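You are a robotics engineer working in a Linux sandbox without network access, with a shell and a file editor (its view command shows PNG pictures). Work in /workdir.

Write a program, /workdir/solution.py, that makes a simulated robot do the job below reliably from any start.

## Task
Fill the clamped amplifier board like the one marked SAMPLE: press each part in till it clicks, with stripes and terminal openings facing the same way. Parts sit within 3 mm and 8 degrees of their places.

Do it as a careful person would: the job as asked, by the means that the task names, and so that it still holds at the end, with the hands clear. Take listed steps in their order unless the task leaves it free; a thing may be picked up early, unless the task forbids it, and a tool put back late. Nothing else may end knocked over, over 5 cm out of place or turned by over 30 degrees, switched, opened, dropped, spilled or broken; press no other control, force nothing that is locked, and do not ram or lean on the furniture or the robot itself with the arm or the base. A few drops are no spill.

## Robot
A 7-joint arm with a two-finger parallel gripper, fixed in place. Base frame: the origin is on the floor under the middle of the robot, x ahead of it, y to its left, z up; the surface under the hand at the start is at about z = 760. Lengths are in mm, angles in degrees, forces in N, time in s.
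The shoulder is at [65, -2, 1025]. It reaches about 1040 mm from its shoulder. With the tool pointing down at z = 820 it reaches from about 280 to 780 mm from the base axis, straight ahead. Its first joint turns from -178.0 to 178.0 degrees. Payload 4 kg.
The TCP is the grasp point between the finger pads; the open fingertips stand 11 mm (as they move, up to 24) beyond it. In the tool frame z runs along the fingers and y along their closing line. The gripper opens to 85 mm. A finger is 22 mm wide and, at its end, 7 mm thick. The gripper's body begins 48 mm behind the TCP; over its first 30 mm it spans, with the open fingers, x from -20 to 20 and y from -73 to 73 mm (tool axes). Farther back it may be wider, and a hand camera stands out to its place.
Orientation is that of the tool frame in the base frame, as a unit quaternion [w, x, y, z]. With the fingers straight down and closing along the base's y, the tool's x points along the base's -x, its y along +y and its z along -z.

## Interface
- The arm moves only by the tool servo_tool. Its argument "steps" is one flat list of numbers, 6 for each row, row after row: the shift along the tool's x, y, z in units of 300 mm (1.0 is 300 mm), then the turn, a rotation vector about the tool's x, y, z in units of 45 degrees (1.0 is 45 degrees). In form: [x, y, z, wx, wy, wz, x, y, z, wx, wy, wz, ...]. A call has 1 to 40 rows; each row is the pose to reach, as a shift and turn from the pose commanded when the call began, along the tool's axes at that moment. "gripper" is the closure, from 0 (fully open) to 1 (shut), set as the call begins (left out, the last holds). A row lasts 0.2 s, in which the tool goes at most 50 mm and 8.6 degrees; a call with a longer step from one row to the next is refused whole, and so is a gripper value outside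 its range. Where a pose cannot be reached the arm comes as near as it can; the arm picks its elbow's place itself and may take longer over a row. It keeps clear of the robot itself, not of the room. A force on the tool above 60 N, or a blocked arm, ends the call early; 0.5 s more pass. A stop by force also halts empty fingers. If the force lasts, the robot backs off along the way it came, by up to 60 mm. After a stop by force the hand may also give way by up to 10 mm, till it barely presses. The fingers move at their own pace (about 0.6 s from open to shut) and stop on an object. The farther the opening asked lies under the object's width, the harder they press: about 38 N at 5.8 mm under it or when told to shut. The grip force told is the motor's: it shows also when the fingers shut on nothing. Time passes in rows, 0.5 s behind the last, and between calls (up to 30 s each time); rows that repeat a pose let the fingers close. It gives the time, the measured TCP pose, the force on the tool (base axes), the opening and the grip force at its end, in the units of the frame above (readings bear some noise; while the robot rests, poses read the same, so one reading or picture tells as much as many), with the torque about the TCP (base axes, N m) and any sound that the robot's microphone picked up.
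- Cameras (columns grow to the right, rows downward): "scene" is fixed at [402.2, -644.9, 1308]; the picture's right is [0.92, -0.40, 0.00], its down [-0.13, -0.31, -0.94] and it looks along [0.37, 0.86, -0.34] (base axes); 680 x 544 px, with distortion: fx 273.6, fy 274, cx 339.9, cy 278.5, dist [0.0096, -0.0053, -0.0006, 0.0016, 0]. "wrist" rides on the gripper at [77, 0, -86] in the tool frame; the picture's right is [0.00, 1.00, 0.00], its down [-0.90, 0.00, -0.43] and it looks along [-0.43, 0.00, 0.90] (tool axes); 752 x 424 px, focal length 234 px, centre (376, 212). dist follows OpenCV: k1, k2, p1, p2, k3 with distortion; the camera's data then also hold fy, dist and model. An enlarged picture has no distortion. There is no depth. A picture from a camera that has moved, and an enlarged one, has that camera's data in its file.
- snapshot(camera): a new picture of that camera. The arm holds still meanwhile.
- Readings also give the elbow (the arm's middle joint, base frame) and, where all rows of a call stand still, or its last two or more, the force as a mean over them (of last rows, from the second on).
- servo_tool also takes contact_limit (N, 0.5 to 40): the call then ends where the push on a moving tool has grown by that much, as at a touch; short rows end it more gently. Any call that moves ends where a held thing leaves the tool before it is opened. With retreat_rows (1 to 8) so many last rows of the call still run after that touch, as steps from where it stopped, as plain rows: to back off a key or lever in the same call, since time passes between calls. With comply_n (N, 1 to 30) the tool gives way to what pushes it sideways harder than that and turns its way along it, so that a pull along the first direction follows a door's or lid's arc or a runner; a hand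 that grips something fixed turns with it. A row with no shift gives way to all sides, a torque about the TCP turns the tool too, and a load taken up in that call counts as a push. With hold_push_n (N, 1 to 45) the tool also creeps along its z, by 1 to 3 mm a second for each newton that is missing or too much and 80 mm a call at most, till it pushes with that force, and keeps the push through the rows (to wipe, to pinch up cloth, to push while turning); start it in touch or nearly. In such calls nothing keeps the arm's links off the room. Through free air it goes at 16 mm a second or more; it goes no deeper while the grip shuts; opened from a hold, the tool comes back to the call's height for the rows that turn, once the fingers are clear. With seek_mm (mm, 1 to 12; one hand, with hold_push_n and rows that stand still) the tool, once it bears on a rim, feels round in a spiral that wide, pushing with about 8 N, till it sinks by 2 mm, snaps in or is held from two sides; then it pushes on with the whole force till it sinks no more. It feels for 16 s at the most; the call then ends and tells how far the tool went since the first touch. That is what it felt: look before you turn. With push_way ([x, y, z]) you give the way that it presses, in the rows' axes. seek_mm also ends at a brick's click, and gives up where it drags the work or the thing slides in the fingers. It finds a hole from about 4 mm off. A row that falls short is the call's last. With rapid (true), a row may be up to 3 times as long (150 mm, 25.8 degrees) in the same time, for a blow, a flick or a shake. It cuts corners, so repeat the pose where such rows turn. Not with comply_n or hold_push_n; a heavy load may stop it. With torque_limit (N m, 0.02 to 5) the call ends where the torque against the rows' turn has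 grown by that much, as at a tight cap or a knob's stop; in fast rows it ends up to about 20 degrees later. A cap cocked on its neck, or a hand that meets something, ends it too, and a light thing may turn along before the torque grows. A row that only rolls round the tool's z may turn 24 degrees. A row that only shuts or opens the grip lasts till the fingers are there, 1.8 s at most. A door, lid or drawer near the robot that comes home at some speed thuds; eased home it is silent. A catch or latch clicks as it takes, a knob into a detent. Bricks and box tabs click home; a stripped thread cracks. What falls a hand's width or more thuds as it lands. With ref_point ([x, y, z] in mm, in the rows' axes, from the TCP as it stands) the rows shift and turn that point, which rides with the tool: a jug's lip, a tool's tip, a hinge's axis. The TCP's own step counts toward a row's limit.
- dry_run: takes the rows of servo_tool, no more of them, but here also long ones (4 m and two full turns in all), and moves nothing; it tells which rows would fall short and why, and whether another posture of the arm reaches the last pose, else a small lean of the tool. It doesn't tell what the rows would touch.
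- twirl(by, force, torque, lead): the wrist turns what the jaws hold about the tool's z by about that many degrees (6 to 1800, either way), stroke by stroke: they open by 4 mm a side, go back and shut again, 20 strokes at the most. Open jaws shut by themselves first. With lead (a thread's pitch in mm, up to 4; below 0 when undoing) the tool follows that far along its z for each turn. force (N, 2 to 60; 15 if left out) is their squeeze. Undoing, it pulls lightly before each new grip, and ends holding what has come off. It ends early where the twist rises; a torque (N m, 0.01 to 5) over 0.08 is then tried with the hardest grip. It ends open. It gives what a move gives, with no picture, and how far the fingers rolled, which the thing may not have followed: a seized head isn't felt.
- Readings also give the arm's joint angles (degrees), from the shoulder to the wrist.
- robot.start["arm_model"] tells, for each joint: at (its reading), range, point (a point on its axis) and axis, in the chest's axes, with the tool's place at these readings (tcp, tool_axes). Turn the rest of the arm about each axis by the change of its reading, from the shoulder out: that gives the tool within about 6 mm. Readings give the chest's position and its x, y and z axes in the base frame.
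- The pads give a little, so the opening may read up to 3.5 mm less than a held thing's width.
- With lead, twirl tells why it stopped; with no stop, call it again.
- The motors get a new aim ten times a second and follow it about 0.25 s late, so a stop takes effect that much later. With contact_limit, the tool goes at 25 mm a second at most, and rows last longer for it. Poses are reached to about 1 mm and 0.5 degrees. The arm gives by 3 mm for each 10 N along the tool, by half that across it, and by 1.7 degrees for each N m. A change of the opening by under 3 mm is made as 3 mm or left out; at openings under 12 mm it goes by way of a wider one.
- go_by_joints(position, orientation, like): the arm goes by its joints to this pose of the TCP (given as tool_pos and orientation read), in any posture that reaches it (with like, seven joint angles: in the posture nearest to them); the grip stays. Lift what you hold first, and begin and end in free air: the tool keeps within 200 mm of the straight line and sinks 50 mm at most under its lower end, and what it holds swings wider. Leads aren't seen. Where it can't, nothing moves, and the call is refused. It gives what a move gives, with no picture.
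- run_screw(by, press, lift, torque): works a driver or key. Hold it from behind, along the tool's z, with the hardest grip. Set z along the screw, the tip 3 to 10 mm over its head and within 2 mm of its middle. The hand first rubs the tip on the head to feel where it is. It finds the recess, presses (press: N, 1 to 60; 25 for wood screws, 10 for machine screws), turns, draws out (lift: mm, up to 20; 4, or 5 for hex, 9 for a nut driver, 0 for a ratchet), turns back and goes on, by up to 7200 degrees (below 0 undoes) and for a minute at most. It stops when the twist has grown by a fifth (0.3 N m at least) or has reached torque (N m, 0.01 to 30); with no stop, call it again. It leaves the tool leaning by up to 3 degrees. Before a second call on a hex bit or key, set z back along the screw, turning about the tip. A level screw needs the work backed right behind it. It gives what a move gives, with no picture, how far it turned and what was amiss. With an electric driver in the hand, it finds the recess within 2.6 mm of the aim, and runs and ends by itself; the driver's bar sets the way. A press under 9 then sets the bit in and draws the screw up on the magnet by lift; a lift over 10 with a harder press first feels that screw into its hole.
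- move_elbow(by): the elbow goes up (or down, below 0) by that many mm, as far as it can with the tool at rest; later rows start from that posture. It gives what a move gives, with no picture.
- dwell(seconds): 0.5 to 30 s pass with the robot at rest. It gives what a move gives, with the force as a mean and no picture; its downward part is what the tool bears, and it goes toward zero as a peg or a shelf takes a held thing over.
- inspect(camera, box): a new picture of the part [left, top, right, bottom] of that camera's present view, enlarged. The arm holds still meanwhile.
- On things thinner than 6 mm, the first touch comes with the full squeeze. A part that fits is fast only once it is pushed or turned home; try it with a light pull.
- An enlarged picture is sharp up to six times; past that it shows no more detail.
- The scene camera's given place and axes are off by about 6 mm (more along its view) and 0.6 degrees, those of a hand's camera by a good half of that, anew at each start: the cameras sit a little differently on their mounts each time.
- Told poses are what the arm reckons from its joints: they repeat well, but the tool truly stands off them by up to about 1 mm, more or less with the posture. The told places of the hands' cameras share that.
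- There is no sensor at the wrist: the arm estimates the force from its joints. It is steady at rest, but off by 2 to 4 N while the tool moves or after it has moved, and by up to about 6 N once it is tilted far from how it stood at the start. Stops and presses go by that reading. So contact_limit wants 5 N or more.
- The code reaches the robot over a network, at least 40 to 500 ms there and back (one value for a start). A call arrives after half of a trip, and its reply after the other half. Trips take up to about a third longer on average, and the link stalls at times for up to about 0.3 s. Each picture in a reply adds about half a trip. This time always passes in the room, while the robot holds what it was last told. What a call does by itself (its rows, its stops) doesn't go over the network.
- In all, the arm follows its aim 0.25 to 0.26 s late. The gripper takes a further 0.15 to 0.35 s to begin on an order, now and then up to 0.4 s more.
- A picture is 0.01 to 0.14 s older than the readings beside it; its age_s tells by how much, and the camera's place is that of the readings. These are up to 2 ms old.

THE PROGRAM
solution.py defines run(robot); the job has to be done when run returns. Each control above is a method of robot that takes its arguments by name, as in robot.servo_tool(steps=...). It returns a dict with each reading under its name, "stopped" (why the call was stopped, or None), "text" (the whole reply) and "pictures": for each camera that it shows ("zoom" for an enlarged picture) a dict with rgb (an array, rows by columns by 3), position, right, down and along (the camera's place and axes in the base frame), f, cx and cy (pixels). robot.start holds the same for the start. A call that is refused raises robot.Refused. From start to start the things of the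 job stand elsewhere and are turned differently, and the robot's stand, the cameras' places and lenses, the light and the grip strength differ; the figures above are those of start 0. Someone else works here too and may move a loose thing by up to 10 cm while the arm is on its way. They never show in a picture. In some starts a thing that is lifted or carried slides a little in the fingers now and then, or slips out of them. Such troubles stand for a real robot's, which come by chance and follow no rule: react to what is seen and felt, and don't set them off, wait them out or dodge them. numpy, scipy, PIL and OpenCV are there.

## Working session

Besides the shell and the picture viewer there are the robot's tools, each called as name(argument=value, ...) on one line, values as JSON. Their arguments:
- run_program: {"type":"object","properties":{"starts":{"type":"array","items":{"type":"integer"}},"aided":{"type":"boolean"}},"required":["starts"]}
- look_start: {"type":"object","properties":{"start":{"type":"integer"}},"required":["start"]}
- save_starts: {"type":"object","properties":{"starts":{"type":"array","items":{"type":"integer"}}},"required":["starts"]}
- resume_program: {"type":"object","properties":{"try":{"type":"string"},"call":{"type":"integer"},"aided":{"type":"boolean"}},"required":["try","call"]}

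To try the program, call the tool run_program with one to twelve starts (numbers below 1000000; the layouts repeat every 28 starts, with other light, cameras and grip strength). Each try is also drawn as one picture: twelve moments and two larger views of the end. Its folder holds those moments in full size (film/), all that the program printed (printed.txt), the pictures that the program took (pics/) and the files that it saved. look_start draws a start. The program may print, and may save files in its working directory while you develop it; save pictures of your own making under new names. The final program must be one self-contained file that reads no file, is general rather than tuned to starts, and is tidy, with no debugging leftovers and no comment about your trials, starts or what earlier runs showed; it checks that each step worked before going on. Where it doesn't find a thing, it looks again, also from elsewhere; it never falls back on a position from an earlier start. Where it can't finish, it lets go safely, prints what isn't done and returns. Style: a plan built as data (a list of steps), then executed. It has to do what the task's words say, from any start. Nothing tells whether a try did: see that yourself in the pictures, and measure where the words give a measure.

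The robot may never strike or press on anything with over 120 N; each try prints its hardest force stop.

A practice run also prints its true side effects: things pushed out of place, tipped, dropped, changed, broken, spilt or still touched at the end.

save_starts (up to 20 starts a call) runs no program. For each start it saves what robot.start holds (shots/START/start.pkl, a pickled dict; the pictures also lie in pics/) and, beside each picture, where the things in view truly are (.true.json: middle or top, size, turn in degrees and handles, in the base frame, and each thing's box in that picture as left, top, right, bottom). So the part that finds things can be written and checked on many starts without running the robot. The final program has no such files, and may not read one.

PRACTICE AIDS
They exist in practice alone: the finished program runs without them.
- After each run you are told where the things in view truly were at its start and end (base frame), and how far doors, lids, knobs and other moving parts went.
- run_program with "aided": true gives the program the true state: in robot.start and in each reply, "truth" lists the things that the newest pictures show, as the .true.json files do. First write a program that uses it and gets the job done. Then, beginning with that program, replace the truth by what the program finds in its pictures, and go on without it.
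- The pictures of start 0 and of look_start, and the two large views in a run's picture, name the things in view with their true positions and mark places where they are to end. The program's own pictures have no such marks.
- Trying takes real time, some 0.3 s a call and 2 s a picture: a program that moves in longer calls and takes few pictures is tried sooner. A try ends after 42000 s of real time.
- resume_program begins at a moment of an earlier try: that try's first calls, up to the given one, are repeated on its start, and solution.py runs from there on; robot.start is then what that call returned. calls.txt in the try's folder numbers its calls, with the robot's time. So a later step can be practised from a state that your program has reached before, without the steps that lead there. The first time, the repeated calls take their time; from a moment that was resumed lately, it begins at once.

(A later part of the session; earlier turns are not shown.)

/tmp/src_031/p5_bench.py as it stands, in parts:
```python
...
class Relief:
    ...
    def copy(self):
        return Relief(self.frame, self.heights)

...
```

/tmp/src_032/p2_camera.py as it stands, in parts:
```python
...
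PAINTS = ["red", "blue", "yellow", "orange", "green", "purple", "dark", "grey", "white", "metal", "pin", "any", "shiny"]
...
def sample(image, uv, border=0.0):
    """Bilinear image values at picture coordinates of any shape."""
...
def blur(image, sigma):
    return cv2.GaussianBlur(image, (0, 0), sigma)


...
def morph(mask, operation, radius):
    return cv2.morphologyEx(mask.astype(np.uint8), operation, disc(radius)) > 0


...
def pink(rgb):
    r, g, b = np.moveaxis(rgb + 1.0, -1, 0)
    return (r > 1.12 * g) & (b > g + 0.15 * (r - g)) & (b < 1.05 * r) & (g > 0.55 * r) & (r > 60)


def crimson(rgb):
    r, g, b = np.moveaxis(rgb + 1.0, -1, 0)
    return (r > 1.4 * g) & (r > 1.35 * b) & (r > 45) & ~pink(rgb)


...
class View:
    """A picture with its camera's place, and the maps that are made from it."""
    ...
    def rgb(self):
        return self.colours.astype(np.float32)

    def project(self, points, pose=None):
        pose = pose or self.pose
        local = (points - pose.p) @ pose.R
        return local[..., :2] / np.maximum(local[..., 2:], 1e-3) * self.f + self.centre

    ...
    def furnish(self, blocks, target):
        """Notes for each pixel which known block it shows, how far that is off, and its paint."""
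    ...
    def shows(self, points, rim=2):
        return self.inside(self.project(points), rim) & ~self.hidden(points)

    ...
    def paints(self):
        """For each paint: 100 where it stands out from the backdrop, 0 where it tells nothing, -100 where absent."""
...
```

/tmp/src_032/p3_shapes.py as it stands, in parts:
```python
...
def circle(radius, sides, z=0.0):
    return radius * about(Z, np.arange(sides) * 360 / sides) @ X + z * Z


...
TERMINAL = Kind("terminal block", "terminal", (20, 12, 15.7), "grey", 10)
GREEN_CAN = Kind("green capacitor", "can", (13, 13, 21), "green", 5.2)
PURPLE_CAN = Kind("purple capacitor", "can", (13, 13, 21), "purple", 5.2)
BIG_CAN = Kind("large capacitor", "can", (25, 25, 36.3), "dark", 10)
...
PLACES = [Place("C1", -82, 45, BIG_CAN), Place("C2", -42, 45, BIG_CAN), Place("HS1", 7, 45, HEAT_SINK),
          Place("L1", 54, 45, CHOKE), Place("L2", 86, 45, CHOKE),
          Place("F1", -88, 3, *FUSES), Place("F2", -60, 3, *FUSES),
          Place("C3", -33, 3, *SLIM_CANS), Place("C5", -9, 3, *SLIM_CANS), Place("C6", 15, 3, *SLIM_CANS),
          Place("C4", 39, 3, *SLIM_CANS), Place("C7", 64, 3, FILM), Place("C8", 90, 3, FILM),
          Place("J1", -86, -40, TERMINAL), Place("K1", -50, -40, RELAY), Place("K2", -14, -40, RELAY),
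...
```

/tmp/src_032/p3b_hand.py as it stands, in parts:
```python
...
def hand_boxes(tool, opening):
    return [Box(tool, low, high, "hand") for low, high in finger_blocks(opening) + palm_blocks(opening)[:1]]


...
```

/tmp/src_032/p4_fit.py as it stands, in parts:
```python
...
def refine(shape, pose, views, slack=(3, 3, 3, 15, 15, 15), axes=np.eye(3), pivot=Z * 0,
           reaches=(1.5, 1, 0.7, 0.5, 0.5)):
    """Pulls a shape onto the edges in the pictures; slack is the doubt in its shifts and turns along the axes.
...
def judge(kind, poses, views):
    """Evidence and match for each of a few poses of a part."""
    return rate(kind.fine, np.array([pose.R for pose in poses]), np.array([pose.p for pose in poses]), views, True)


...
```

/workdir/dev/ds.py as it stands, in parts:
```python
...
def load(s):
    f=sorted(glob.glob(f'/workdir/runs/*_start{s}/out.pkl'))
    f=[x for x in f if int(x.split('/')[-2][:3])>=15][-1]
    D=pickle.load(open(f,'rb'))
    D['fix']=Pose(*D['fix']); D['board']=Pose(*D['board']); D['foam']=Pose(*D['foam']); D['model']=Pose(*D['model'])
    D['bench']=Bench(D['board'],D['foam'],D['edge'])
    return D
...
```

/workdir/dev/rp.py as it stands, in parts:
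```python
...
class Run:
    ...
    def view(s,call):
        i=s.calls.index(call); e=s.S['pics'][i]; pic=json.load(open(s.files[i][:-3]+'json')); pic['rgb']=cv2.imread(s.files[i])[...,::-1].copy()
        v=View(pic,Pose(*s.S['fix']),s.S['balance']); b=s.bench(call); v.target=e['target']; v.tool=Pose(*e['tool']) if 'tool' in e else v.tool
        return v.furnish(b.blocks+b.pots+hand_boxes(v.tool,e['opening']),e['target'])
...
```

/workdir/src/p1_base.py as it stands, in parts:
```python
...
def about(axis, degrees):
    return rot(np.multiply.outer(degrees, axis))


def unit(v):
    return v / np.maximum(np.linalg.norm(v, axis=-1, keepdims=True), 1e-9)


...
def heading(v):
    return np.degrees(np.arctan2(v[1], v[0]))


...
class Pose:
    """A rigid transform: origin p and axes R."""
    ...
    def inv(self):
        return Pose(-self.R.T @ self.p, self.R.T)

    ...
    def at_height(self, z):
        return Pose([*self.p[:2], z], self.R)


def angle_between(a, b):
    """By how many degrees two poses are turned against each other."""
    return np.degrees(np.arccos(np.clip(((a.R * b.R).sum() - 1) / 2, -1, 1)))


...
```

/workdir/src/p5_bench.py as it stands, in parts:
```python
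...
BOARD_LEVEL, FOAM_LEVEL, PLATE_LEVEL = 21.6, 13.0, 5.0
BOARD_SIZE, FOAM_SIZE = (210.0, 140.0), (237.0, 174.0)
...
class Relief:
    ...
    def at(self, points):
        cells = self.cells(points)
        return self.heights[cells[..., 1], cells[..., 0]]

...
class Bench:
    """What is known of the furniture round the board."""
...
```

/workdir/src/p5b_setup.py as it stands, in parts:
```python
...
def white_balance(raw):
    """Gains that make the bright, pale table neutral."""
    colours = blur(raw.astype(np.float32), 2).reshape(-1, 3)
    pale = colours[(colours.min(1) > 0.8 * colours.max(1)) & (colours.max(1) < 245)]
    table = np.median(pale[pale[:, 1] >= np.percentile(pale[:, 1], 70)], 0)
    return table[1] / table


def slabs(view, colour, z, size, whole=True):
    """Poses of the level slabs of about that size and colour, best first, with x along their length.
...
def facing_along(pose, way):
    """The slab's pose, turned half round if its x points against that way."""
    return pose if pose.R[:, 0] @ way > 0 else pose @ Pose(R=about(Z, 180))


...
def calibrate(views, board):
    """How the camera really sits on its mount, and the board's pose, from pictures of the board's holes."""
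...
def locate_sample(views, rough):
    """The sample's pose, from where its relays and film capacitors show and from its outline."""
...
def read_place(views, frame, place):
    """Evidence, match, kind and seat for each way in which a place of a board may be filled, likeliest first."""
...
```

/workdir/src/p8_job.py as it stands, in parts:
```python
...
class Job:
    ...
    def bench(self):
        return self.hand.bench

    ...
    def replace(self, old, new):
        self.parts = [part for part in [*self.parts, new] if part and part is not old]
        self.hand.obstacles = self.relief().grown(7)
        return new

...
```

View /tmp/g.jpg

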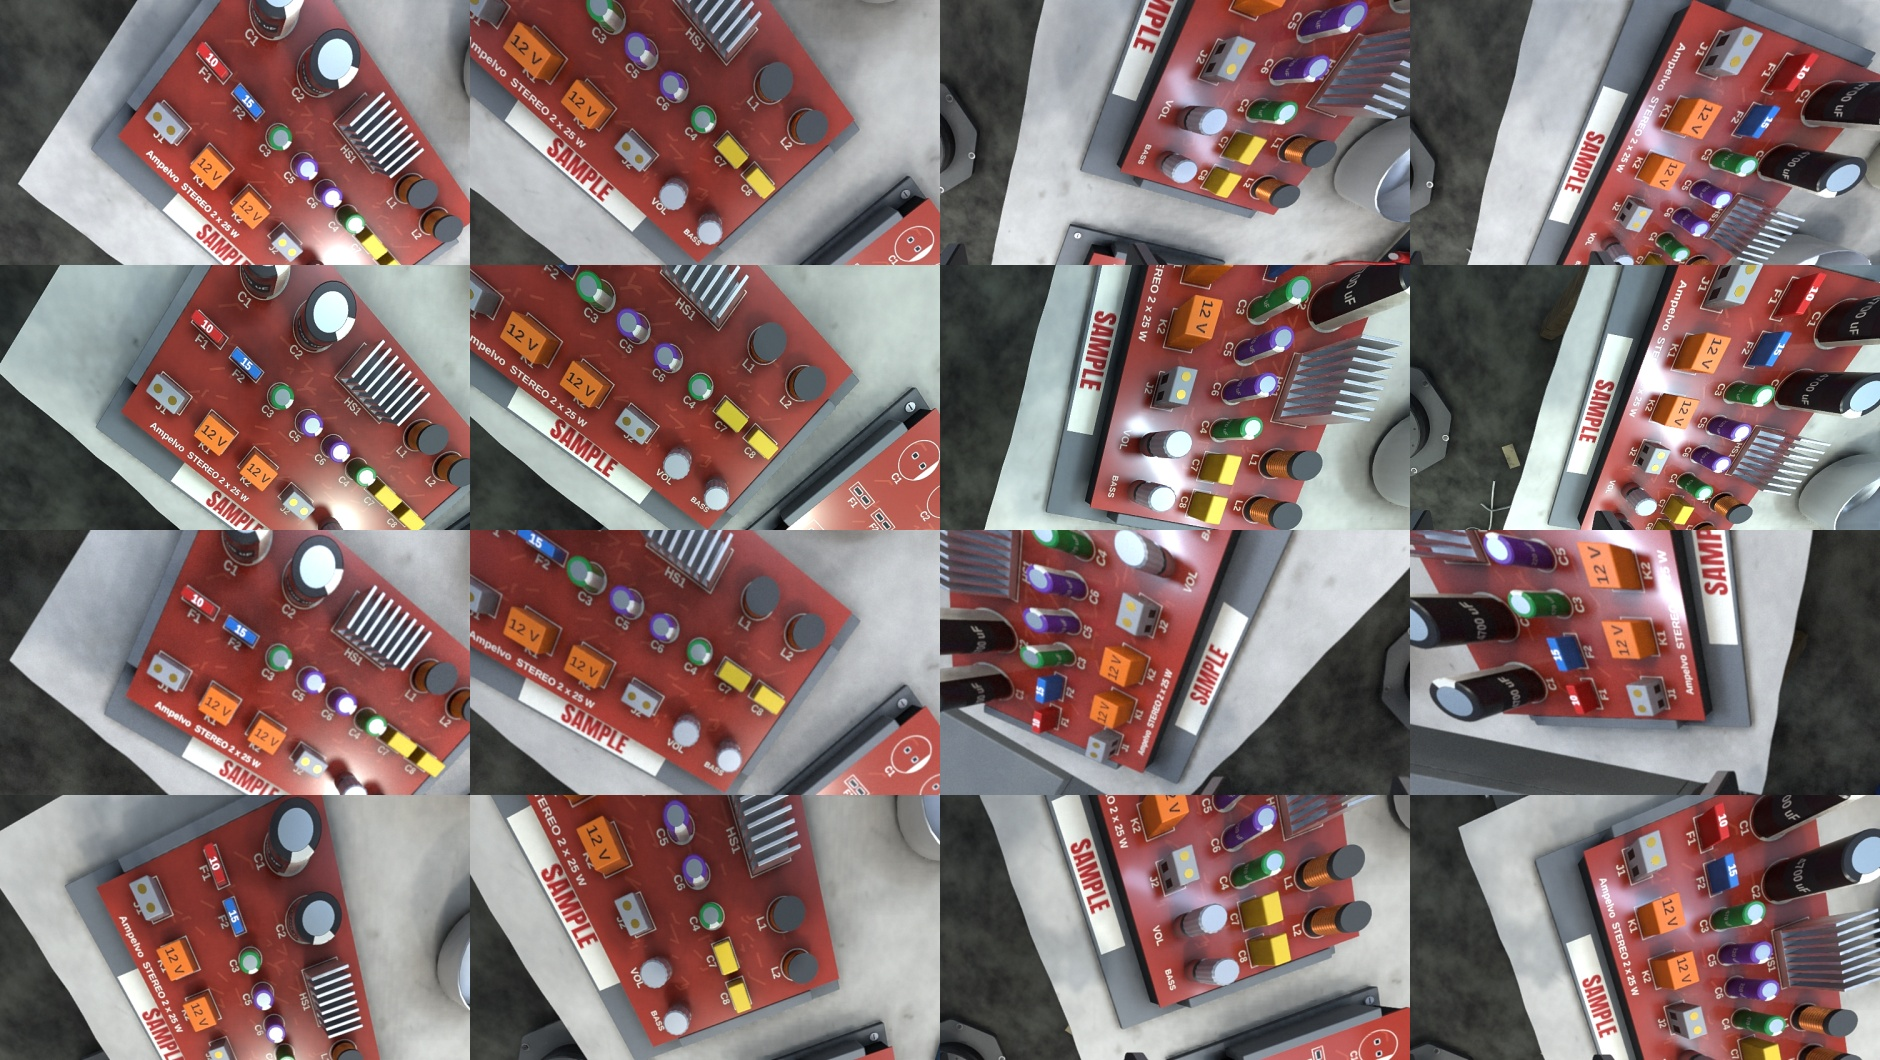

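```bash
cd /workdir; cat > dev/samples.py <<'E'
# loads, for each recorded try, the sample-search views and the close views of the sample
exec(open('/workdir/dev/replay.py').read())
def loadpic(f):
    d=json.load(open(f[:-4]+'.json')); d['rgb']=cv2.imread(f)[...,::-1].copy(); return d
def sample_data(d):
    name=os.path.basename(d); f=f'/tmp/sd_{name}.pkl'
    fs=sorted((f for f in glob.glob(d+'/pics/*.png') if not os.path.basename(f).startswith('000')),key=lambda f:int(os.path.basename(f).split('_')[0]))
    first=next(i for i,x in enumerate(fs) if x.endswith('zoom.png')); snaps,zs=fs[:first],fs[first:first+24]
    if not os.path.exists(f):
        F,B=[],[]
        for s in snaps:
            p=loadpic(s); bal=white_balance(p['rgb']); v=View(p,balance=bal)
            F+=slabs(v,pink,760+FOAM_LEVEL,FOAM_SIZE); B+=slabs(v,crimson,760+BOARD_LEVEL,BOARD_SIZE)
        foam,board=next((a,b) for a,b in product(F,B) if np.linalg.norm(a.p-b.p)<400); board=facing_along(board,foam.p-board.p)
        vs=[View(loadpic(z),balance=bal) for z in zs[:7]]
        corr,board=calibrate(vs,board); pickle.dump((corr,bal,board,facing_along(foam,board.R[:,0])),open(f,'wb'))
    corr,bal,board,foam=pickle.load(open(f,'rb')); bench=Bench(board,foam.at_height(board.p[2]-BOARD_LEVEL+FOAM_LEVEL),-160)
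    high,close=[],[]
    for z in zs[9:]:
        v=View(loadpic(z),corr,bal); q=board.inv()@v.pose.p
        if q[2]>300 and not close: high.append(v.furnish(bench.blocks+bench.pots+hand_boxes(v.tool,85),board@[-280,-20,0]))
        elif high and len(close)<4: close.append(v.furnish(bench.blocks+bench.pots+hand_boxes(v.tool,85),board@[-280,-20,10]))
    return board,high,close
DIRS=[d for d in sorted(glob.glob('/workdir/runs/03[0-9]_*')) if glob.glob(d+'/pics/*zoom.png')]
E
cat > /tmp/t4.py <<'E'
exec(open('/workdir/dev/samples.py').read())
def slabs_r(view,z,radius):
    size=BOARD_SIZE
    grid = Pose([-1100, -1100, z]) @ (2.0 * np.indices((1100, 1100)).T @ np.eye(2, 3))
    ahead = (grid - view.pose.p) @ view.pose.R[:, 2] > 10
    mask = morph(crimson(sample(blur(view.rgb, 0.7), view.project(grid))) & ahead, cv2.MORPH_CLOSE, 6); out=[]
    for contour in cv2.findContours(morph(mask, cv2.MORPH_OPEN, radius).astype(np.uint8), cv2.RETR_EXTERNAL, cv2.CHAIN_APPROX_NONE)[0]:
        middle, sides, turn = cv2.minAreaRect(contour)
        if np.abs(2 * np.sort(sides)[::-1] / size - 1).max()<.2 and cv2.contourArea(contour) > 0.5 * np.prod(sides): out.append(Pose([*(2 * np.array(middle) - 1100), z], about(Z, turn + 90 * (sides[0] < sides[1]))))
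    return out
for d in DIRS:
  try:
    board,high,close=sample_data(d)
    R=[facing_along(m,board.R[:,0]) for v in high for m in slabs_r(v,board.p[2],3) if np.linalg.norm(m.p-board.p)>140]
    rough=R[-1]; model=locate_sample(close,rough); e=rough.inv()@model
    rd={p:read_place(close,model,p) for p in PLACES}; M=np.array([o[0][1] for o in rd.values()])
    line=' '.join(f"{'!'*int(angle_between(o[0][3],p.at)>90)}{o[0][0]-o[1][0]:.0f}" for p,o in rd.items() if len(o)>1)
    print(os.path.basename(d)[1:].replace('_start',':'),len(high),f'{heading(board.R.T@model.R[:,0]):.0f}d err {e.p[0]:.0f},{e.p[1]:.0f},{heading(e.R[:,0]):.0f} med {np.median(M):.2f} min {M.min():.2f}{PLACES[M.argmin()].name} |',line,flush=True)
  except Exception as ex: print(d,repr(ex))
print([p.name for p,o in rd.items() if len(o)>1])
E
time python /tmp/t4.py
```

```text
30:15 1 -4d err -0,7,-0 med 0.62 min 0.24L2 | 45 51 31 38 28 20 10 9 6 2
30:16 3 14d err 0,8,-0 med 0.70 min 0.47J1 | 26 34 22 24 23 27 23 17 1 8
30:18 3 4d err -0,9,0 med 0.66 min 0.41J1 | 26 29 23 21 21 27 23 21 3 9
30:21 3 -10d err 0,10,-0 med 0.65 min 0.41J1 | 18 26 23 18 16 30 20 11 4 7
30:23 3 2d err 1,8,-0 med 0.66 min 0.40J2 | 22 29 22 20 20 25 17 13 4 7
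30:25 3 -0d err 0,9,-0 med 0.65 min 0.43J1 | 22 29 23 18 20 27 16 17 4 7
30:26 3 -5d err 1,9,-0 med 0.61 min 0.38J1 | 19 27 22 19 18 28 20 17 4 6
31:12 2 -1d err 1,9,0 med 0.60 min 0.37J1 | 24 28 22 19 11 25 18 15 5 7
31:13 3 9d err 0,8,-0 med 0.60 min 0.40J1 | 22 26 22 24 17 18 15 14 3 7
31:18 3 4d err 0,9,-0 med 0.68 min 0.41J1 | 26 31 23 21 22 27 24 21 2 7
31:29 1 -10d err 0,7,-0 med 0.61 min 0.23L2 | 53 53 39 38 23 21 16 11 9 1
31:39 3 13d err -1,7,0 med 0.66 min 0.41J1 | 20 29 23 23 21 24 23 21 2 6
31:42 1 -7d err -0,7,-0 med 0.65 min 0.43J2 | 20 30 22 20 25 27 18 11 4 4
31:54 3 -5d err 1,9,-0 med 0.68 min 0.43J1 | 22 32 22 21 20 31 21 18 4 9
32:112 3 -0d err 0,9,-0 med 0.63 min 0.32J2 | 20 26 23 20 19 28 19 19 3 8
32:115 2 4d err -0,8,0 med 0.67 min 0.37J1 | 20 25 23 26 19 26 18 17 5 8
32:116 3 -1d err 1,10,-0 med 0.64 min 0.38J1 | 22 28 23 20 20 27 18 13 4 8
32:117 1 1d err -1,7,1 med 0.60 min 0.35J1 | 31 63 25 36 32 26 15 10 5 2
32:118 3 -5d err 0,10,-0 med 0.67 min 0.41J1 | 19 27 24 21 20 33 19 13 4 7
32:139 1 -4d err 0,8,0 med 0.63 min 0.22L2 | 47 47 34 39 28 20 14 11 8 3
32:42 1 -7d err -0,7,-0 med 0.63 min 0.43J1 | 20 28 22 20 24 29 19 12 5 5
33:1025 3 1d err 1,9,1 med 0.44 min 0.01J1 | 0 !7 21 12 7 8 16 9 4 8
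33:2091 6 1d err -0,7,0 med 0.66 min 0.40J1 | 22 28 23 20 20 32 23 19 4 6
33:3074 3 -4d err 1,9,-0 med 0.59 min 0.38J1 | 21 22 23 20 20 24 21 14 4 8
33:4056 2 -0d err 0,6,-0 med 0.65 min 0.40J2 | 20 29 23 17 17 29 19 15 4 8
35:5042 3 8d err 1,8,-0 med 0.69 min 0.46J1 | 21 32 22 20 21 30 21 19 4 9
35:6027 1 1d err -0,8,0 med 0.61 min 0.24L2 | 46 54 31 37 33 21 16 12 7 3
35:7008 3 6d err 0,9,-0 med 0.67 min 0.37J2 | 15 21 23 18 19 22 19 18 2 8
35:8017 2 -2d err 0,7,-0 med 0.59 min 0.34J2 | 27 26 43 33 20 19 11 13 6 3
37:13015 3 2d err -0,8,1 med 0.65 min 0.39J1 | 20 30 22 20 19 30 19 20 4 9
37:14021 3 -10d err 1,9,-0 med 0.59 min 0.31J2 | 17 28 23 19 20 26 14 7 5 1
37:15033 3 -0d err 1,9,0 med 0.62 min 0.39J1 | 18 21 22 19 17 23 18 16 3 7
37:9000 2 -1d err 1,8,1 med 0.64 min 0.36J1 | 24 28 22 20 11 24 20 19 2 8
38:16026 3 -4d err 0,9,0 med 0.63 min 0.41J2 | 22 29 22 19 21 27 20 14 4 5
38:17016 3 -3d err -0,10,-1 med 0.65 min 0.42J1 | 22 30 23 21 11 31 23 18 4 9
38:19023 3 13d err 1,8,-0 med 0.63 min 0.40J1 | 20 28 23 23 20 23 21 16 3 6
39:18013 3 -2d err 0,9,-1 med 0.70 min 0.42J2 | 19 21 24 19 19 26 31 18 3 9
39:200 3 -1d err 0,9,-1 med 0.67 min 0.38C1 | 14 25 23 21 20 34 27 19 4 10
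39:201 1 1d err -1,7,1 med 0.64 min 0.35J1 | 40 65 26 37 33 27 11 11 4 3
39:202 3 -5d err 0,8,-0 med 0.61 min 0.26J2 | 20 28 21 19 25 25 19 12 4 3
39:203 1 1d err -0,9,0 med 0.65 min 0.36J1 | 48 62 25 38 34 24 15 12 5 2
39:204 1 6d err 0,8,-0 med 0.72 min 0.40C1 | 16 41 24 25 34 32 27 20 2 9
39:205 1 -2d err -0,9,-0 med 0.66 min 0.33L2 | 23 33 34 40 28 22 20 14 3 3
39:206 3 -4d err 0,9,0 med 0.64 min 0.38J1 | 23 24 23 16 18 25 28 19 3 10
39:207 1 13d err 1,8,-0 med 0.59 min 0.35J2 | 27 24 38 38 29 30 19 10 6 3
39:208 2 -1d err 1,8,-0 med 0.63 min 0.38J2 | 23 30 23 20 13 24 21 20 4 9
['C1', 'C2', 'F1', 'F2', 'C3', 'C5', 'C6', 'C4', 'J1', 'J2']
real	3m17.804s
user	3m24.280s
sys	0m8.214s
```

```bash
cd /workdir; grep -n "def judge" -B32 -A32 src/p4_fit.py; grep -n -i "def terminal" -A16 src/p3_shapes.py; grep -n "TERMINAL" src/*.py
```

```text
94-        way = -unit(((origin + axes @ skin[:, :3].mean(0))[:, None] @ axes)[:, 0])
95-
96-        def pixels(pose, point):
97-            x, y, z = ((axes[:, k] @ point.T + origin[:, k, None])[pose] for k in range(3))
98-            x, y = x / z, y / z
99-            u, v = (x * view.f + view.centre[0]).astype(int), (y * view.f + view.centre[1]).astype(int)
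100-            within = (u >= 0) & (u < view.size[0]) & (v >= 0) & (v < view.size[1])
101-            index = (v * view.size[0] + u) * within
102-            return x, y, index, within & (view.depth.ravel()[index] > z - 2.5)
103-
104-        facing = way @ skin[:, 3:6].T
105-        which = np.nonzero(facing > 0.15)
106-        _, _, index, shown = pixels(which, skin[:, :3])
107-        weight = facing[which] * skin[which[1], 6]
108-        value = 0.01 * view.paints.reshape(-1, len(PAINTS))[index, paint[which[1]]]
109-        sums[:3] += [np.bincount(which[0], weight * term, len(R)) for term in (shown * value, shown, 1)]
110-
111-        which = np.nonzero(edge_sight(edges, lambda columns: way @ columns.T)[0])
112-        x, y, index, shown = pixels(which, edges[:, :3])
113-        along_x, along_y, along_z = ((axes[:, k] @ edges[:, 3:6].T)[which] for k in range(3))
114-        du, dv = along_x - x * along_z, along_y - y * along_z
115-        length = np.hypot(du, dv) + 1e-6
116-        cos, sin = view.edges[int(narrow)].reshape(-1, 2)[index].T
117-        value = np.maximum(((dv * dv - du * du) * cos - 2 * du * dv * sin) / length ** 2, -0.2)
118-        weight = edges[which[1], 13] * np.minimum(length, 1)
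119-        sums[3:] += [np.bincount(which[0], weight * term, len(R)) for term in (shown * value, shown, 1)]
120-    painted, seen_area, area, lined, seen_length, length = sums + 1e-6
121-    evidence = (painted * 0.15 + lined - 0.25 * seen_length) / len(views)
122-    match = 0.4 * painted / (0.75 * seen_area + 0.25 * area) + 0.8 * lined / (0.75 * seen_length + 0.25 * length)
123-    return evidence, match
124-
125-
126:def judge(kind, poses, views):
127-    """Evidence and match for each of a few poses of a part."""
128-    return rate(kind.fine, np.array([pose.R for pose in poses]), np.array([pose.p for pose in poses]), views, True)
129-
130-
131-def silhouette(kind, pose, view):
132-    inside = np.zeros(view.size[::-1], np.uint8)
133-    cv2.fillConvexPoly(inside, cv2.convexHull(view.project(pose @ kind.body).clip(-9999, 9999).astype(np.int32)), 1)
134-    return inside > 0
135-
136-
137-def oversize(kind, pose, views):
138-    """From 0 to 1: how sure it is that the coloured patch at this pose is too large for such parts."""
139-    if kind.paint not in HUES:
140-        return 0.0
141-    ratios = []
142-    for view in views:
143-        inside = silhouette(kind, pose, view)
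144-        labels = cv2.connectedComponents((view.paints[..., PAINTS.index(kind.paint)] > 50).astype(np.uint8))[1]
145-        ratios.append((np.isin(labels, labels[inside]) & (labels > 0)).sum() / (inside.sum() + 1))
146-    return ramp(np.median(ratios) / (1 if kind in FUSES else 2), 1.2, 1.7)
147-
148-
149-def enclosed(kind, pose, views):
150-    """From 0 to 1: how sure it is that this is a piece of some larger thing, as no bare table shows round it."""
151-    shares = []
152-    for view in views:
153-        outside = ~silhouette(kind, pose, view)
154-        gap = cv2.distanceTransform(outside.astype(np.uint8), cv2.DIST_L2, 3) / view.scale(pose.p)
155-        band = (gap > 2) & (gap < 8) & ~view.backdrop("hand")
156-        shares.append((band & (view.bare | ~view.backdrop("table"))).sum() / (band.sum() + 1))
157-    return ramp(np.median(shares), 0.42, 0.15)
158-
src/p3_shapes.py:273:TERMINAL = Kind("terminal block", "terminal", (20, 12, 15.7), "grey", 10)
src/p3_shapes.py:280:KINDS = [RED_FUSE, BLUE_FUSE, FILM, RELAY, GREEN_CAN, PURPLE_CAN, CHOKE, BIG_CAN, HEAT_SINK, TERMINAL, KNOB]
src/p3_shapes.py:297:          Place("J1", -86, -40, TERMINAL), Place("K1", -50, -40, RELAY), Place("K2", -14, -40, RELAY),
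src/p3_shapes.py:298:          Place("J2", 22, -40, TERMINAL), Place("VOL", 56, -40, KNOB), Place("BASS", 88, -40, KNOB)]
```

```bash
cd /workdir; grep -n '"terminal"' -A10 src/p3_shapes.py | head -40; grep -n "def face_patch\|def patch\|def paint\|def mark" -A12 src/p3_shapes.py | head -50; grep -n "def paints" -A28 src/p2_camera.py
```

```text
151:        self.keyed = style in ("can", "terminal")
152-        self.pin = PIN if spacing else 0.0
153-        self.middle = Z * self.height / 2
154-        self.rough, self.fine = self.build(max(2.5, self.width / 7)), self.build(1.0)
155-        base = circle(self.width / 2, 16) if self.round else rectangle(self.width, self.depth)
156-        self.body = np.vstack([base, base + self.height * Z])
157-        self.tips = np.array([[x, 0, -self.pin] for x in (-spacing / 2, spacing / 2)])
158-        self.hull = np.vstack([self.body, self.tips])
159-        belts = [base + t * self.height * Z for t in (0.25, 0.5, 0.75)]
160-        self.cloud = np.vstack([self.hull, self.tips * [1, 1, 0.5], *belts])
161-        self.points = np.vstack([self.fine.skin[:, :3]] + [self.tips * [1, 1, t] for t in (0.2, 0.4, 0.75, 1)])
--
264:        rolls = {"can": range(0, 360, 45), "choke": (0, 45, 90, 135), "knob": (0,), "terminal": (0, 90, 180)}
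265-        lying = [about(X, 90) @ about(Z, roll) for roll in rolls.get(self.style, (0, 90))]
266-        return np.array(lying + [np.eye(3), about(X, 180)])
267-
268-
269-RED_FUSE = Kind("red fuse", "block", (19, 5, 12.6), "red", 9.2, 5.2)
270-BLUE_FUSE = Kind("blue fuse", "block", (19, 5, 12.6), "blue", 9.2, 5.2)
271-FILM = Kind("film capacitor", "block", (18, 10, 15.7), "yellow", 11)
272-RELAY = Kind("relay", "block", (20, 16, 16.7), "orange", 12)
273:TERMINAL = Kind("terminal block", "terminal", (20, 12, 15.7), "grey", 10)
274-GREEN_CAN = Kind("green capacitor", "can", (13, 13, 21), "green", 5.2)
275-PURPLE_CAN = Kind("purple capacitor", "can", (13, 13, 21), "purple", 5.2)
276-BIG_CAN = Kind("large capacitor", "can", (25, 25, 36.3), "dark", 10)
277-CHOKE = Kind("choke", "choke", (18, 18, 18.9), "orange", 8)
278-HEAT_SINK = Kind("heat sink", "fins", (40, 22, 29.8), "metal", 24)
279-KNOB = Kind("knob", "knob", (16, 16, 15), "grey")
280-KINDS = [RED_FUSE, BLUE_FUSE, FILM, RELAY, GREEN_CAN, PURPLE_CAN, CHOKE, BIG_CAN, HEAT_SINK, TERMINAL, KNOB]
281-
282-
283-class Place:
74:    def mark(self, corners, normal, weight=1.0):
75-        """The border of a mark on a flat face."""
76-        for a, b in zip(corners, np.roll(corners, -1, 0)):
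77-            self.line(a, b, normal, normal, weight=weight)
78-
79-    def block_edges(self, low, high, bevel=0.2):
80-        middle, half = np.add(low, high) / 2, np.subtract(high, low) / 2
81-        for axis in range(3):
82-            along, one, two = np.roll(np.eye(3), -axis, 0)
83-            for a, b in ((one, two), (one, -two), (-one, two), (-one, -two)):
84-                centre = middle + (a + b) * (half - bevel)
85-                self.line(centre - along * half, centre + along * half, a, b)
86-
--
187:        def paint(point, normal):
188-            near = abs(abs(point[0]) - 5) < 2.4
189-            if near and normal[2] > 0.5 and abs(point[1]) < 2.4:
190-                return "yellow"
191-            return "dark" if near and normal[1] < -0.5 and 2 < point[2] < 8 else "grey"
192-        shape.block_edges(self.low, self.high)
193-        shape.block_faces(self.low, self.high, paint)
194-        for x in (-5, 5):
195-            shape.mark(circle(2.4, 8, self.height) + x * X, Z)
196-            shape.mark(rectangle(5, 6)[:, [0, 2, 1]] + [x, -self.depth / 2, 5], -Y)
197-
198-    def build_can(self, shape):
199-        """A sleeved cylinder with a bare top and a white stripe toward +x."""
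--
203:        def paint(point, normal):
204-            if normal[2] > 0.9 and np.hypot(*point[:2]) < lid:
205-                return "metal"
206-            return "white" if normal[2] > -0.9 and abs(heading(point)) < stripe else self.paint
207-        shape.lathe(self.chamfered(0.2 + radius / 14), paint)
208-        shape.ring(lid, self.height, (0, 1), (0, 1))
209-        for out in about(Z, np.array([-stripe, stripe])) @ X:
210-            shape.line(out * radius + Z, out * radius + Z * (self.height - 1), out, out, weight=1.5)
211-            shape.line(out * lid + Z * self.height, out * (radius - 0.4) + Z * self.height, Z, Z, weight=4.0)
212-
213-    def build_choke(self, shape):
214-        """Copper windings between two dark flanges."""
215-        radius, top, flange = self.width / 2, self.height, 3.0
--
221:        def paint(point, normal):
222-            if normal[2] < -0.9 and np.hypot(*point[:2]) < 3:
223-                return "dark"
224-            return "grey" if abs(normal[2]) > 0.9 else "shiny"
225-        shape.lathe(self.chamfered(1.0), paint)
226-        shape.ring(3.4, 0, (0, -1), (0, -1), weight=2.0)
227-        for out in circle(1, 20):
228-            foot = out * self.width / 2
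180:    def paints(self):
181-        """For each paint: 100 where it stands out from the backdrop, 0 where it tells nothing, -100 where absent."""
182-        hue, saturation, value = cv2.split(cv2.cvtColor(blur(self.rgb, 0.8), cv2.COLOR_RGB2HSV))
183-        foamless = ~pink(self.rgb)
184-        vivid = ramp(saturation, 0.24, 0.4) * ramp(value, 15, 35)
185-        match = {name: vivid * ramp(np.abs(wrap(hue - middle)), 1.4 * width, 0.8 * width)
186-                 for name, (middle, width) in HUES.items()}
187-        neutral = ramp(saturation, 0.36, 0.2) * foamless
188-        match["dark"] = ramp(value, 125, 85) * ramp(saturation * value, 45, 25)
189-        match["metal"] = neutral * ramp(value, 35, 65)
190-        match["grey"] = match["metal"] * np.maximum(self.bluish, self.backdrop("foam", "red"))
191-        match["white"] = match["pin"] = neutral * ramp(value, 70, 130)
192-        match["any"] = 1 - vivid * ramp(value, 60, 100) * foamless
193-        match["shiny"] = match["any"] * ramp(value, 35, 60)
194-        maps = []
195-        for name in PAINTS:
196-            news = np.where(self.backdrop(name), 0.15, 1.0)
197-            if name not in HUES:
198-                news = np.where(self.backdrop("dark"), np.minimum(news, 0.5), news)
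199-                news = np.where(self.bare, 0.5 if name == "grey" else -0.3, news)
200-            news = {"any": 0.3 + 0.4 * news, "shiny": 0.3 + 0.4 * news, "pin": 0}.get(name, news)
201-            maps.append((100 * (match[name] * (1 + news) - 1)).astype(np.int8))
202-        return np.stack(maps, -1)
203-
204-    def patches(self, paint, size):
205-        """How much of a paint shows within about `size` mm of each pixel, from 0 to 1."""
206-        return blur(self.paints[..., PAINTS.index(paint)].clip(0) * np.float32(0.01), size * self.zoom)
```

```bash
cd /workdir; sed -n 1,30p src/p3_shapes.py; grep -n "def hidden" -A12 src/p2_camera.py; grep -n "def shows" -A8 src/p2_camera.py; cat > /tmp/t5.py <<'E'
exec(open('/workdir/dev/samples.py').read())
exec(open('/tmp/t4.py').read().split('for d in DIRS')[0].split('\n',1)[1])
FLIP=Pose(R=about(Z,180))
def facing(kind,pose,views):
    paint=PAINTS.index('dark' if kind is TERMINAL else 'white'); skin=kind.fine.skin; marks=skin[skin[:,7]==paint]
    total=seen=0
    for view,(sign,way) in product(views,((1,pose),(-1,pose@FLIP))):
        points=way@marks[:,:3]
        weight=np.maximum((unit(view.pose.p-points)*(marks[:,3:6]@way.R.T)).sum(1)-0.2,0)*view.shows(points)
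        total+=sign*weight@np.clip(sample(np.float32(view.paints[...,paint]),view.project(points))/50+1,-1,1); seen+=weight.sum()
    return total/(seen+10)
for d in DIRS[::2]+[d for d in DIRS if '1025' in d]:
    board,high,close=sample_data(d)
    R=[facing_along(m,board.R[:,0]) for v in high for m in slabs_r(v,board.p[2],3) if np.linalg.norm(m.p-board.p)>140]
    f=f'/tmp/sm_{os.path.basename(d)}.pkl'
    if not os.path.exists(f): pickle.dump(locate_sample(close,R[-1]),open(f,'wb'))
    model=pickle.load(open(f,'rb')); a=b=''
    for n,kind in (('C1',BIG_CAN),('C2',BIG_CAN),('C3',GREEN_CAN),('C5',PURPLE_CAN),('C6',PURPLE_CAN),('C4',GREEN_CAN),('J1',TERMINAL),('J2',TERMINAL)):
        pose=refine(kind.fine,model@P[n].at@FLIP,close,(1.5,1.5,1,.01,.01,.01))[0]@FLIP
        e=judge(kind,[pose,pose@FLIP],close)[0]; a+=f' {e[0]-e[1]:.0f}'; b+=f' {facing(kind,pose,close):.2f}'
    print(os.path.basename(d)[1:].replace('_start',':'),a,'|',b,flush=True)
E
time python /tmp/t5.py
```

```text
# ---------------------------------------------------------------- shapes of the parts

PIN = 5.2
PIN_WIDTH = 1.4
SHARP, OUTLINE, GRAIN = 0, 1, 2


class Box:
    """A solid block between two corners, given in a frame."""

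    def __init__(self, frame, low, high, paint=""):
        low, high = np.array(low, float), np.array(high, float)
        self.pose, self.half, self.paint = frame @ Pose((low + high) / 2), np.abs(high - low) / 2, paint

    def corners(self):
        return self.pose @ (self.half * (np.indices((2, 2, 2)).reshape(3, -1).T * 2 - 1))

    def distance(self, points):
        """Distance of the points from the block, negative inside it."""
        gap = np.abs(self.pose.inv() @ points) - self.half
        return np.linalg.norm(np.maximum(gap, 0), axis=-1) + np.minimum(gap.max(-1), 0)

    def hit(self, origin, rays):
        """After how many of their own lengths the rays enter the block."""
        start, slope = self.pose.inv() @ origin, 1 / (rays @ self.pose.R + 1e-9)
        middle, span = -start * slope, self.half * np.abs(slope)
        enter, leave = (middle - span).max(-1), (middle + span).min(-1)
        return np.where((enter < leave) & (enter > 0), enter, np.inf)
114:    def hidden(self, points):
115-        """Whether known blocks stand between the camera and the points."""
116-        u, v = np.moveaxis(np.clip(self.project(points), 0, self.size - 1).astype(int), -1, 0)
117-        return self.depth[v, u] < (points - self.pose.p) @ self.pose.R[:, 2] - 2.5
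118-
119-    def shows(self, points, rim=2):
120-        return self.inside(self.project(points), rim) & ~self.hidden(points)
121-
122-    @cached_property
123-    def foamy(self):
124-        """Where the picture has the foam's colour, or is too bright to tell."""
125-        return pink(blur(self.rgb, 1)) | self.glare
126-
119:    def shows(self, points, rim=2):
120-        return self.inside(self.project(points), rim) & ~self.hidden(points)
121-
122-    @cached_property
123-    def foamy(self):
124-        """Where the picture has the foam's colour, or is too bright to tell."""
125-        return pink(blur(self.rgb, 1)) | self.glare
126-
127-    @cached_property
30:15  45 51 28 21 10 7 6 2 |  0.53 0.75 0.72 0.56 0.53 0.50 0.65 0.59
30:18  25 28 23 27 23 21 3 9 |  0.86 0.82 0.77 0.72 0.74 0.80 0.60 0.74
30:23  22 28 22 26 17 13 4 6 |  0.81 0.72 0.66 0.59 0.66 0.65 0.53 0.64
30:26  18 27 18 28 19 17 4 7 |  0.80 0.67 0.78 0.72 0.70 0.71 0.61 0.75
31:13  20 24 17 18 15 13 3 7 |  0.69 0.67 0.63 0.54 0.64 0.74 0.55 0.72
31:29  49 51 24 22 15 11 9 1 |  0.77 0.91 0.80 0.71 0.70 0.61 0.70 0.60
31:42  20 30 26 27 17 11 4 4 |  0.80 0.73 0.79 0.64 0.67 0.57 0.56 0.60
32:112  20 22 21 29 18 19 2 8 |  0.76 0.60 0.68 0.63 0.68 0.73 0.57 0.73
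32:116  20 23 20 25 18 11 3 6 |  0.68 0.67 0.70 0.63 0.68 0.66 0.58 0.70
32:118  19 27 22 34 20 12 4 7 |  0.78 0.73 0.69 0.64 0.66 0.63 0.62 0.71
32:42  20 26 26 29 19 11 4 5 |  0.77 0.71 0.75 0.67 0.71 0.60 0.56 0.61
33:2091  22 28 23 31 22 18 4 7 |  0.86 0.79 0.79 0.80 0.80 0.78 0.54 0.71
33:4056  20 25 18 29 18 15 4 8 |  0.78 0.69 0.67 0.61 0.64 0.65 0.50 0.64
35:6027  42 55 34 23 15 12 7 3 |  0.71 0.91 0.80 0.71 0.68 0.64 0.63 0.58
35:8017  27 27 23 18 11 12 6 4 |  0.58 0.62 0.79 0.58 0.60 0.68 0.67 0.58
37:14021  18 19 19 24 15 7 3 1 |  0.69 0.57 0.56 0.58 0.61 0.50 0.52 0.55
37:9000  24 29 11 24 20 19 3 8 |  0.89 0.83 0.67 0.82 0.80 0.76 0.57 0.73
38:17016  21 29 10 28 23 19 4 8 |  0.83 0.82 0.69 0.72 0.71 0.72 0.61 0.75
39:18013  18 21 19 27 32 18 3 9 |  0.83 0.51 0.70 0.72 0.77 0.79 0.63 0.76
39:201  38 62 34 27 11 12 4 4 |  0.74 0.89 0.79 0.72 0.67 0.62 0.55 0.58
39:203  44 59 33 24 15 12 4 2 |  0.78 0.88 0.82 0.78 0.75 0.68 0.60 0.60
39:205  24 30 29 22 19 15 2 3 |  0.60 0.73 0.78 0.71 0.67 0.69 0.62 0.56
39:207  24 24 30 30 19 10 6 3 |  0.78 0.61 0.77 0.72 0.70 0.69 0.71 0.55
33:1025  -0 -7 4 7 12 10 3 8 |  0.31 0.48 0.52 0.61 0.65 0.68 0.03 0.72
real	0m49.197s
user	0m48.750s
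sys	0m1.467s
```

```bash
cd /workdir; cat > /tmp/t6.py <<'E'
exec(open('/workdir/dev/samples.py').read())
fs=[f for f in sorted(glob.glob('/workdir/runs/039_start207/pics/*wrist.png'))[1:]]
L=[]
for f in fs[:4]:
    p=loadpic(f); bal=white_balance(p['rgb']); v=View(p,balance=bal)
    print(f[-13:],np.round(bal,2).tolist(),len(slabs(v,pink,773,FOAM_SIZE)),len(slabs(v,crimson,782,BOARD_SIZE)))
    if len(L)<4:
        im=np.clip(v.rgb[...,::-1],0,255).astype('u1'); m=im//3; m[pink(blur(v.rgb,.7))]=(255,0,255); m[crimson(blur(v.rgb,.7))]=(0,0,255); L+=[im,m]
board,high,close=sample_data('/workdir/runs/033_start1025'); model=pickle.load(open('/tmp/sm_033_start1025.pkl','rb'))
for v in close[:2]:
    im=np.clip(v.rgb[...,::-1],0,255).astype('u1').copy()
    for p in PLACES:
        k=p.kinds[0]
        for u,w in v.project(model@p.at@k.body[len(k.body)//2:]): cv2.circle(im,(int(u),int(w)),2,(0,255,0),-1)
    L.append(im)
print([ (board.inv()@v.pose.p).round().tolist() for v in high+close])
cv2.imwrite('/tmp/g.jpg',np.vstack([np.hstack(L[i:i+2]) for i in range(0,6,2)]))
E
python /tmp/t6.py; head -40 runs/033_start1025/calls.txt | grep -v servo | awk '{printf "%s:%s ",$1,substr($4,1,2)}'
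```

```text
003_wrist.png [0.9399999976158142, 1.0, 1.0499999523162842] 2 0
005_wrist.png [0.9399999976158142, 1.0, 1.0499999523162842] 2 0
008_wrist.png [0.9399999976158142, 1.0, 1.0800000429153442] 0 0
010_wrist.png [0.9300000071525574, 1.0, 1.090000033378601] 0 0
[[-278.0, -57.0, 381.0], [-238.0, -8.0, 381.0], [-399.0, -57.0, 382.0], [-342.0, 18.0, 222.0], [-248.0, 12.0, 222.0], [-248.0, -137.0, 173.0], [-348.0, -137.0, 172.0]]
2:sn 4:in 6:in 8:in 10:in 12:in 14:in 16:in 18:in 20:in 22:in 24:in 26:in 28:in 30:in 32:in 34:in 36:in 38:in 40:in 
```

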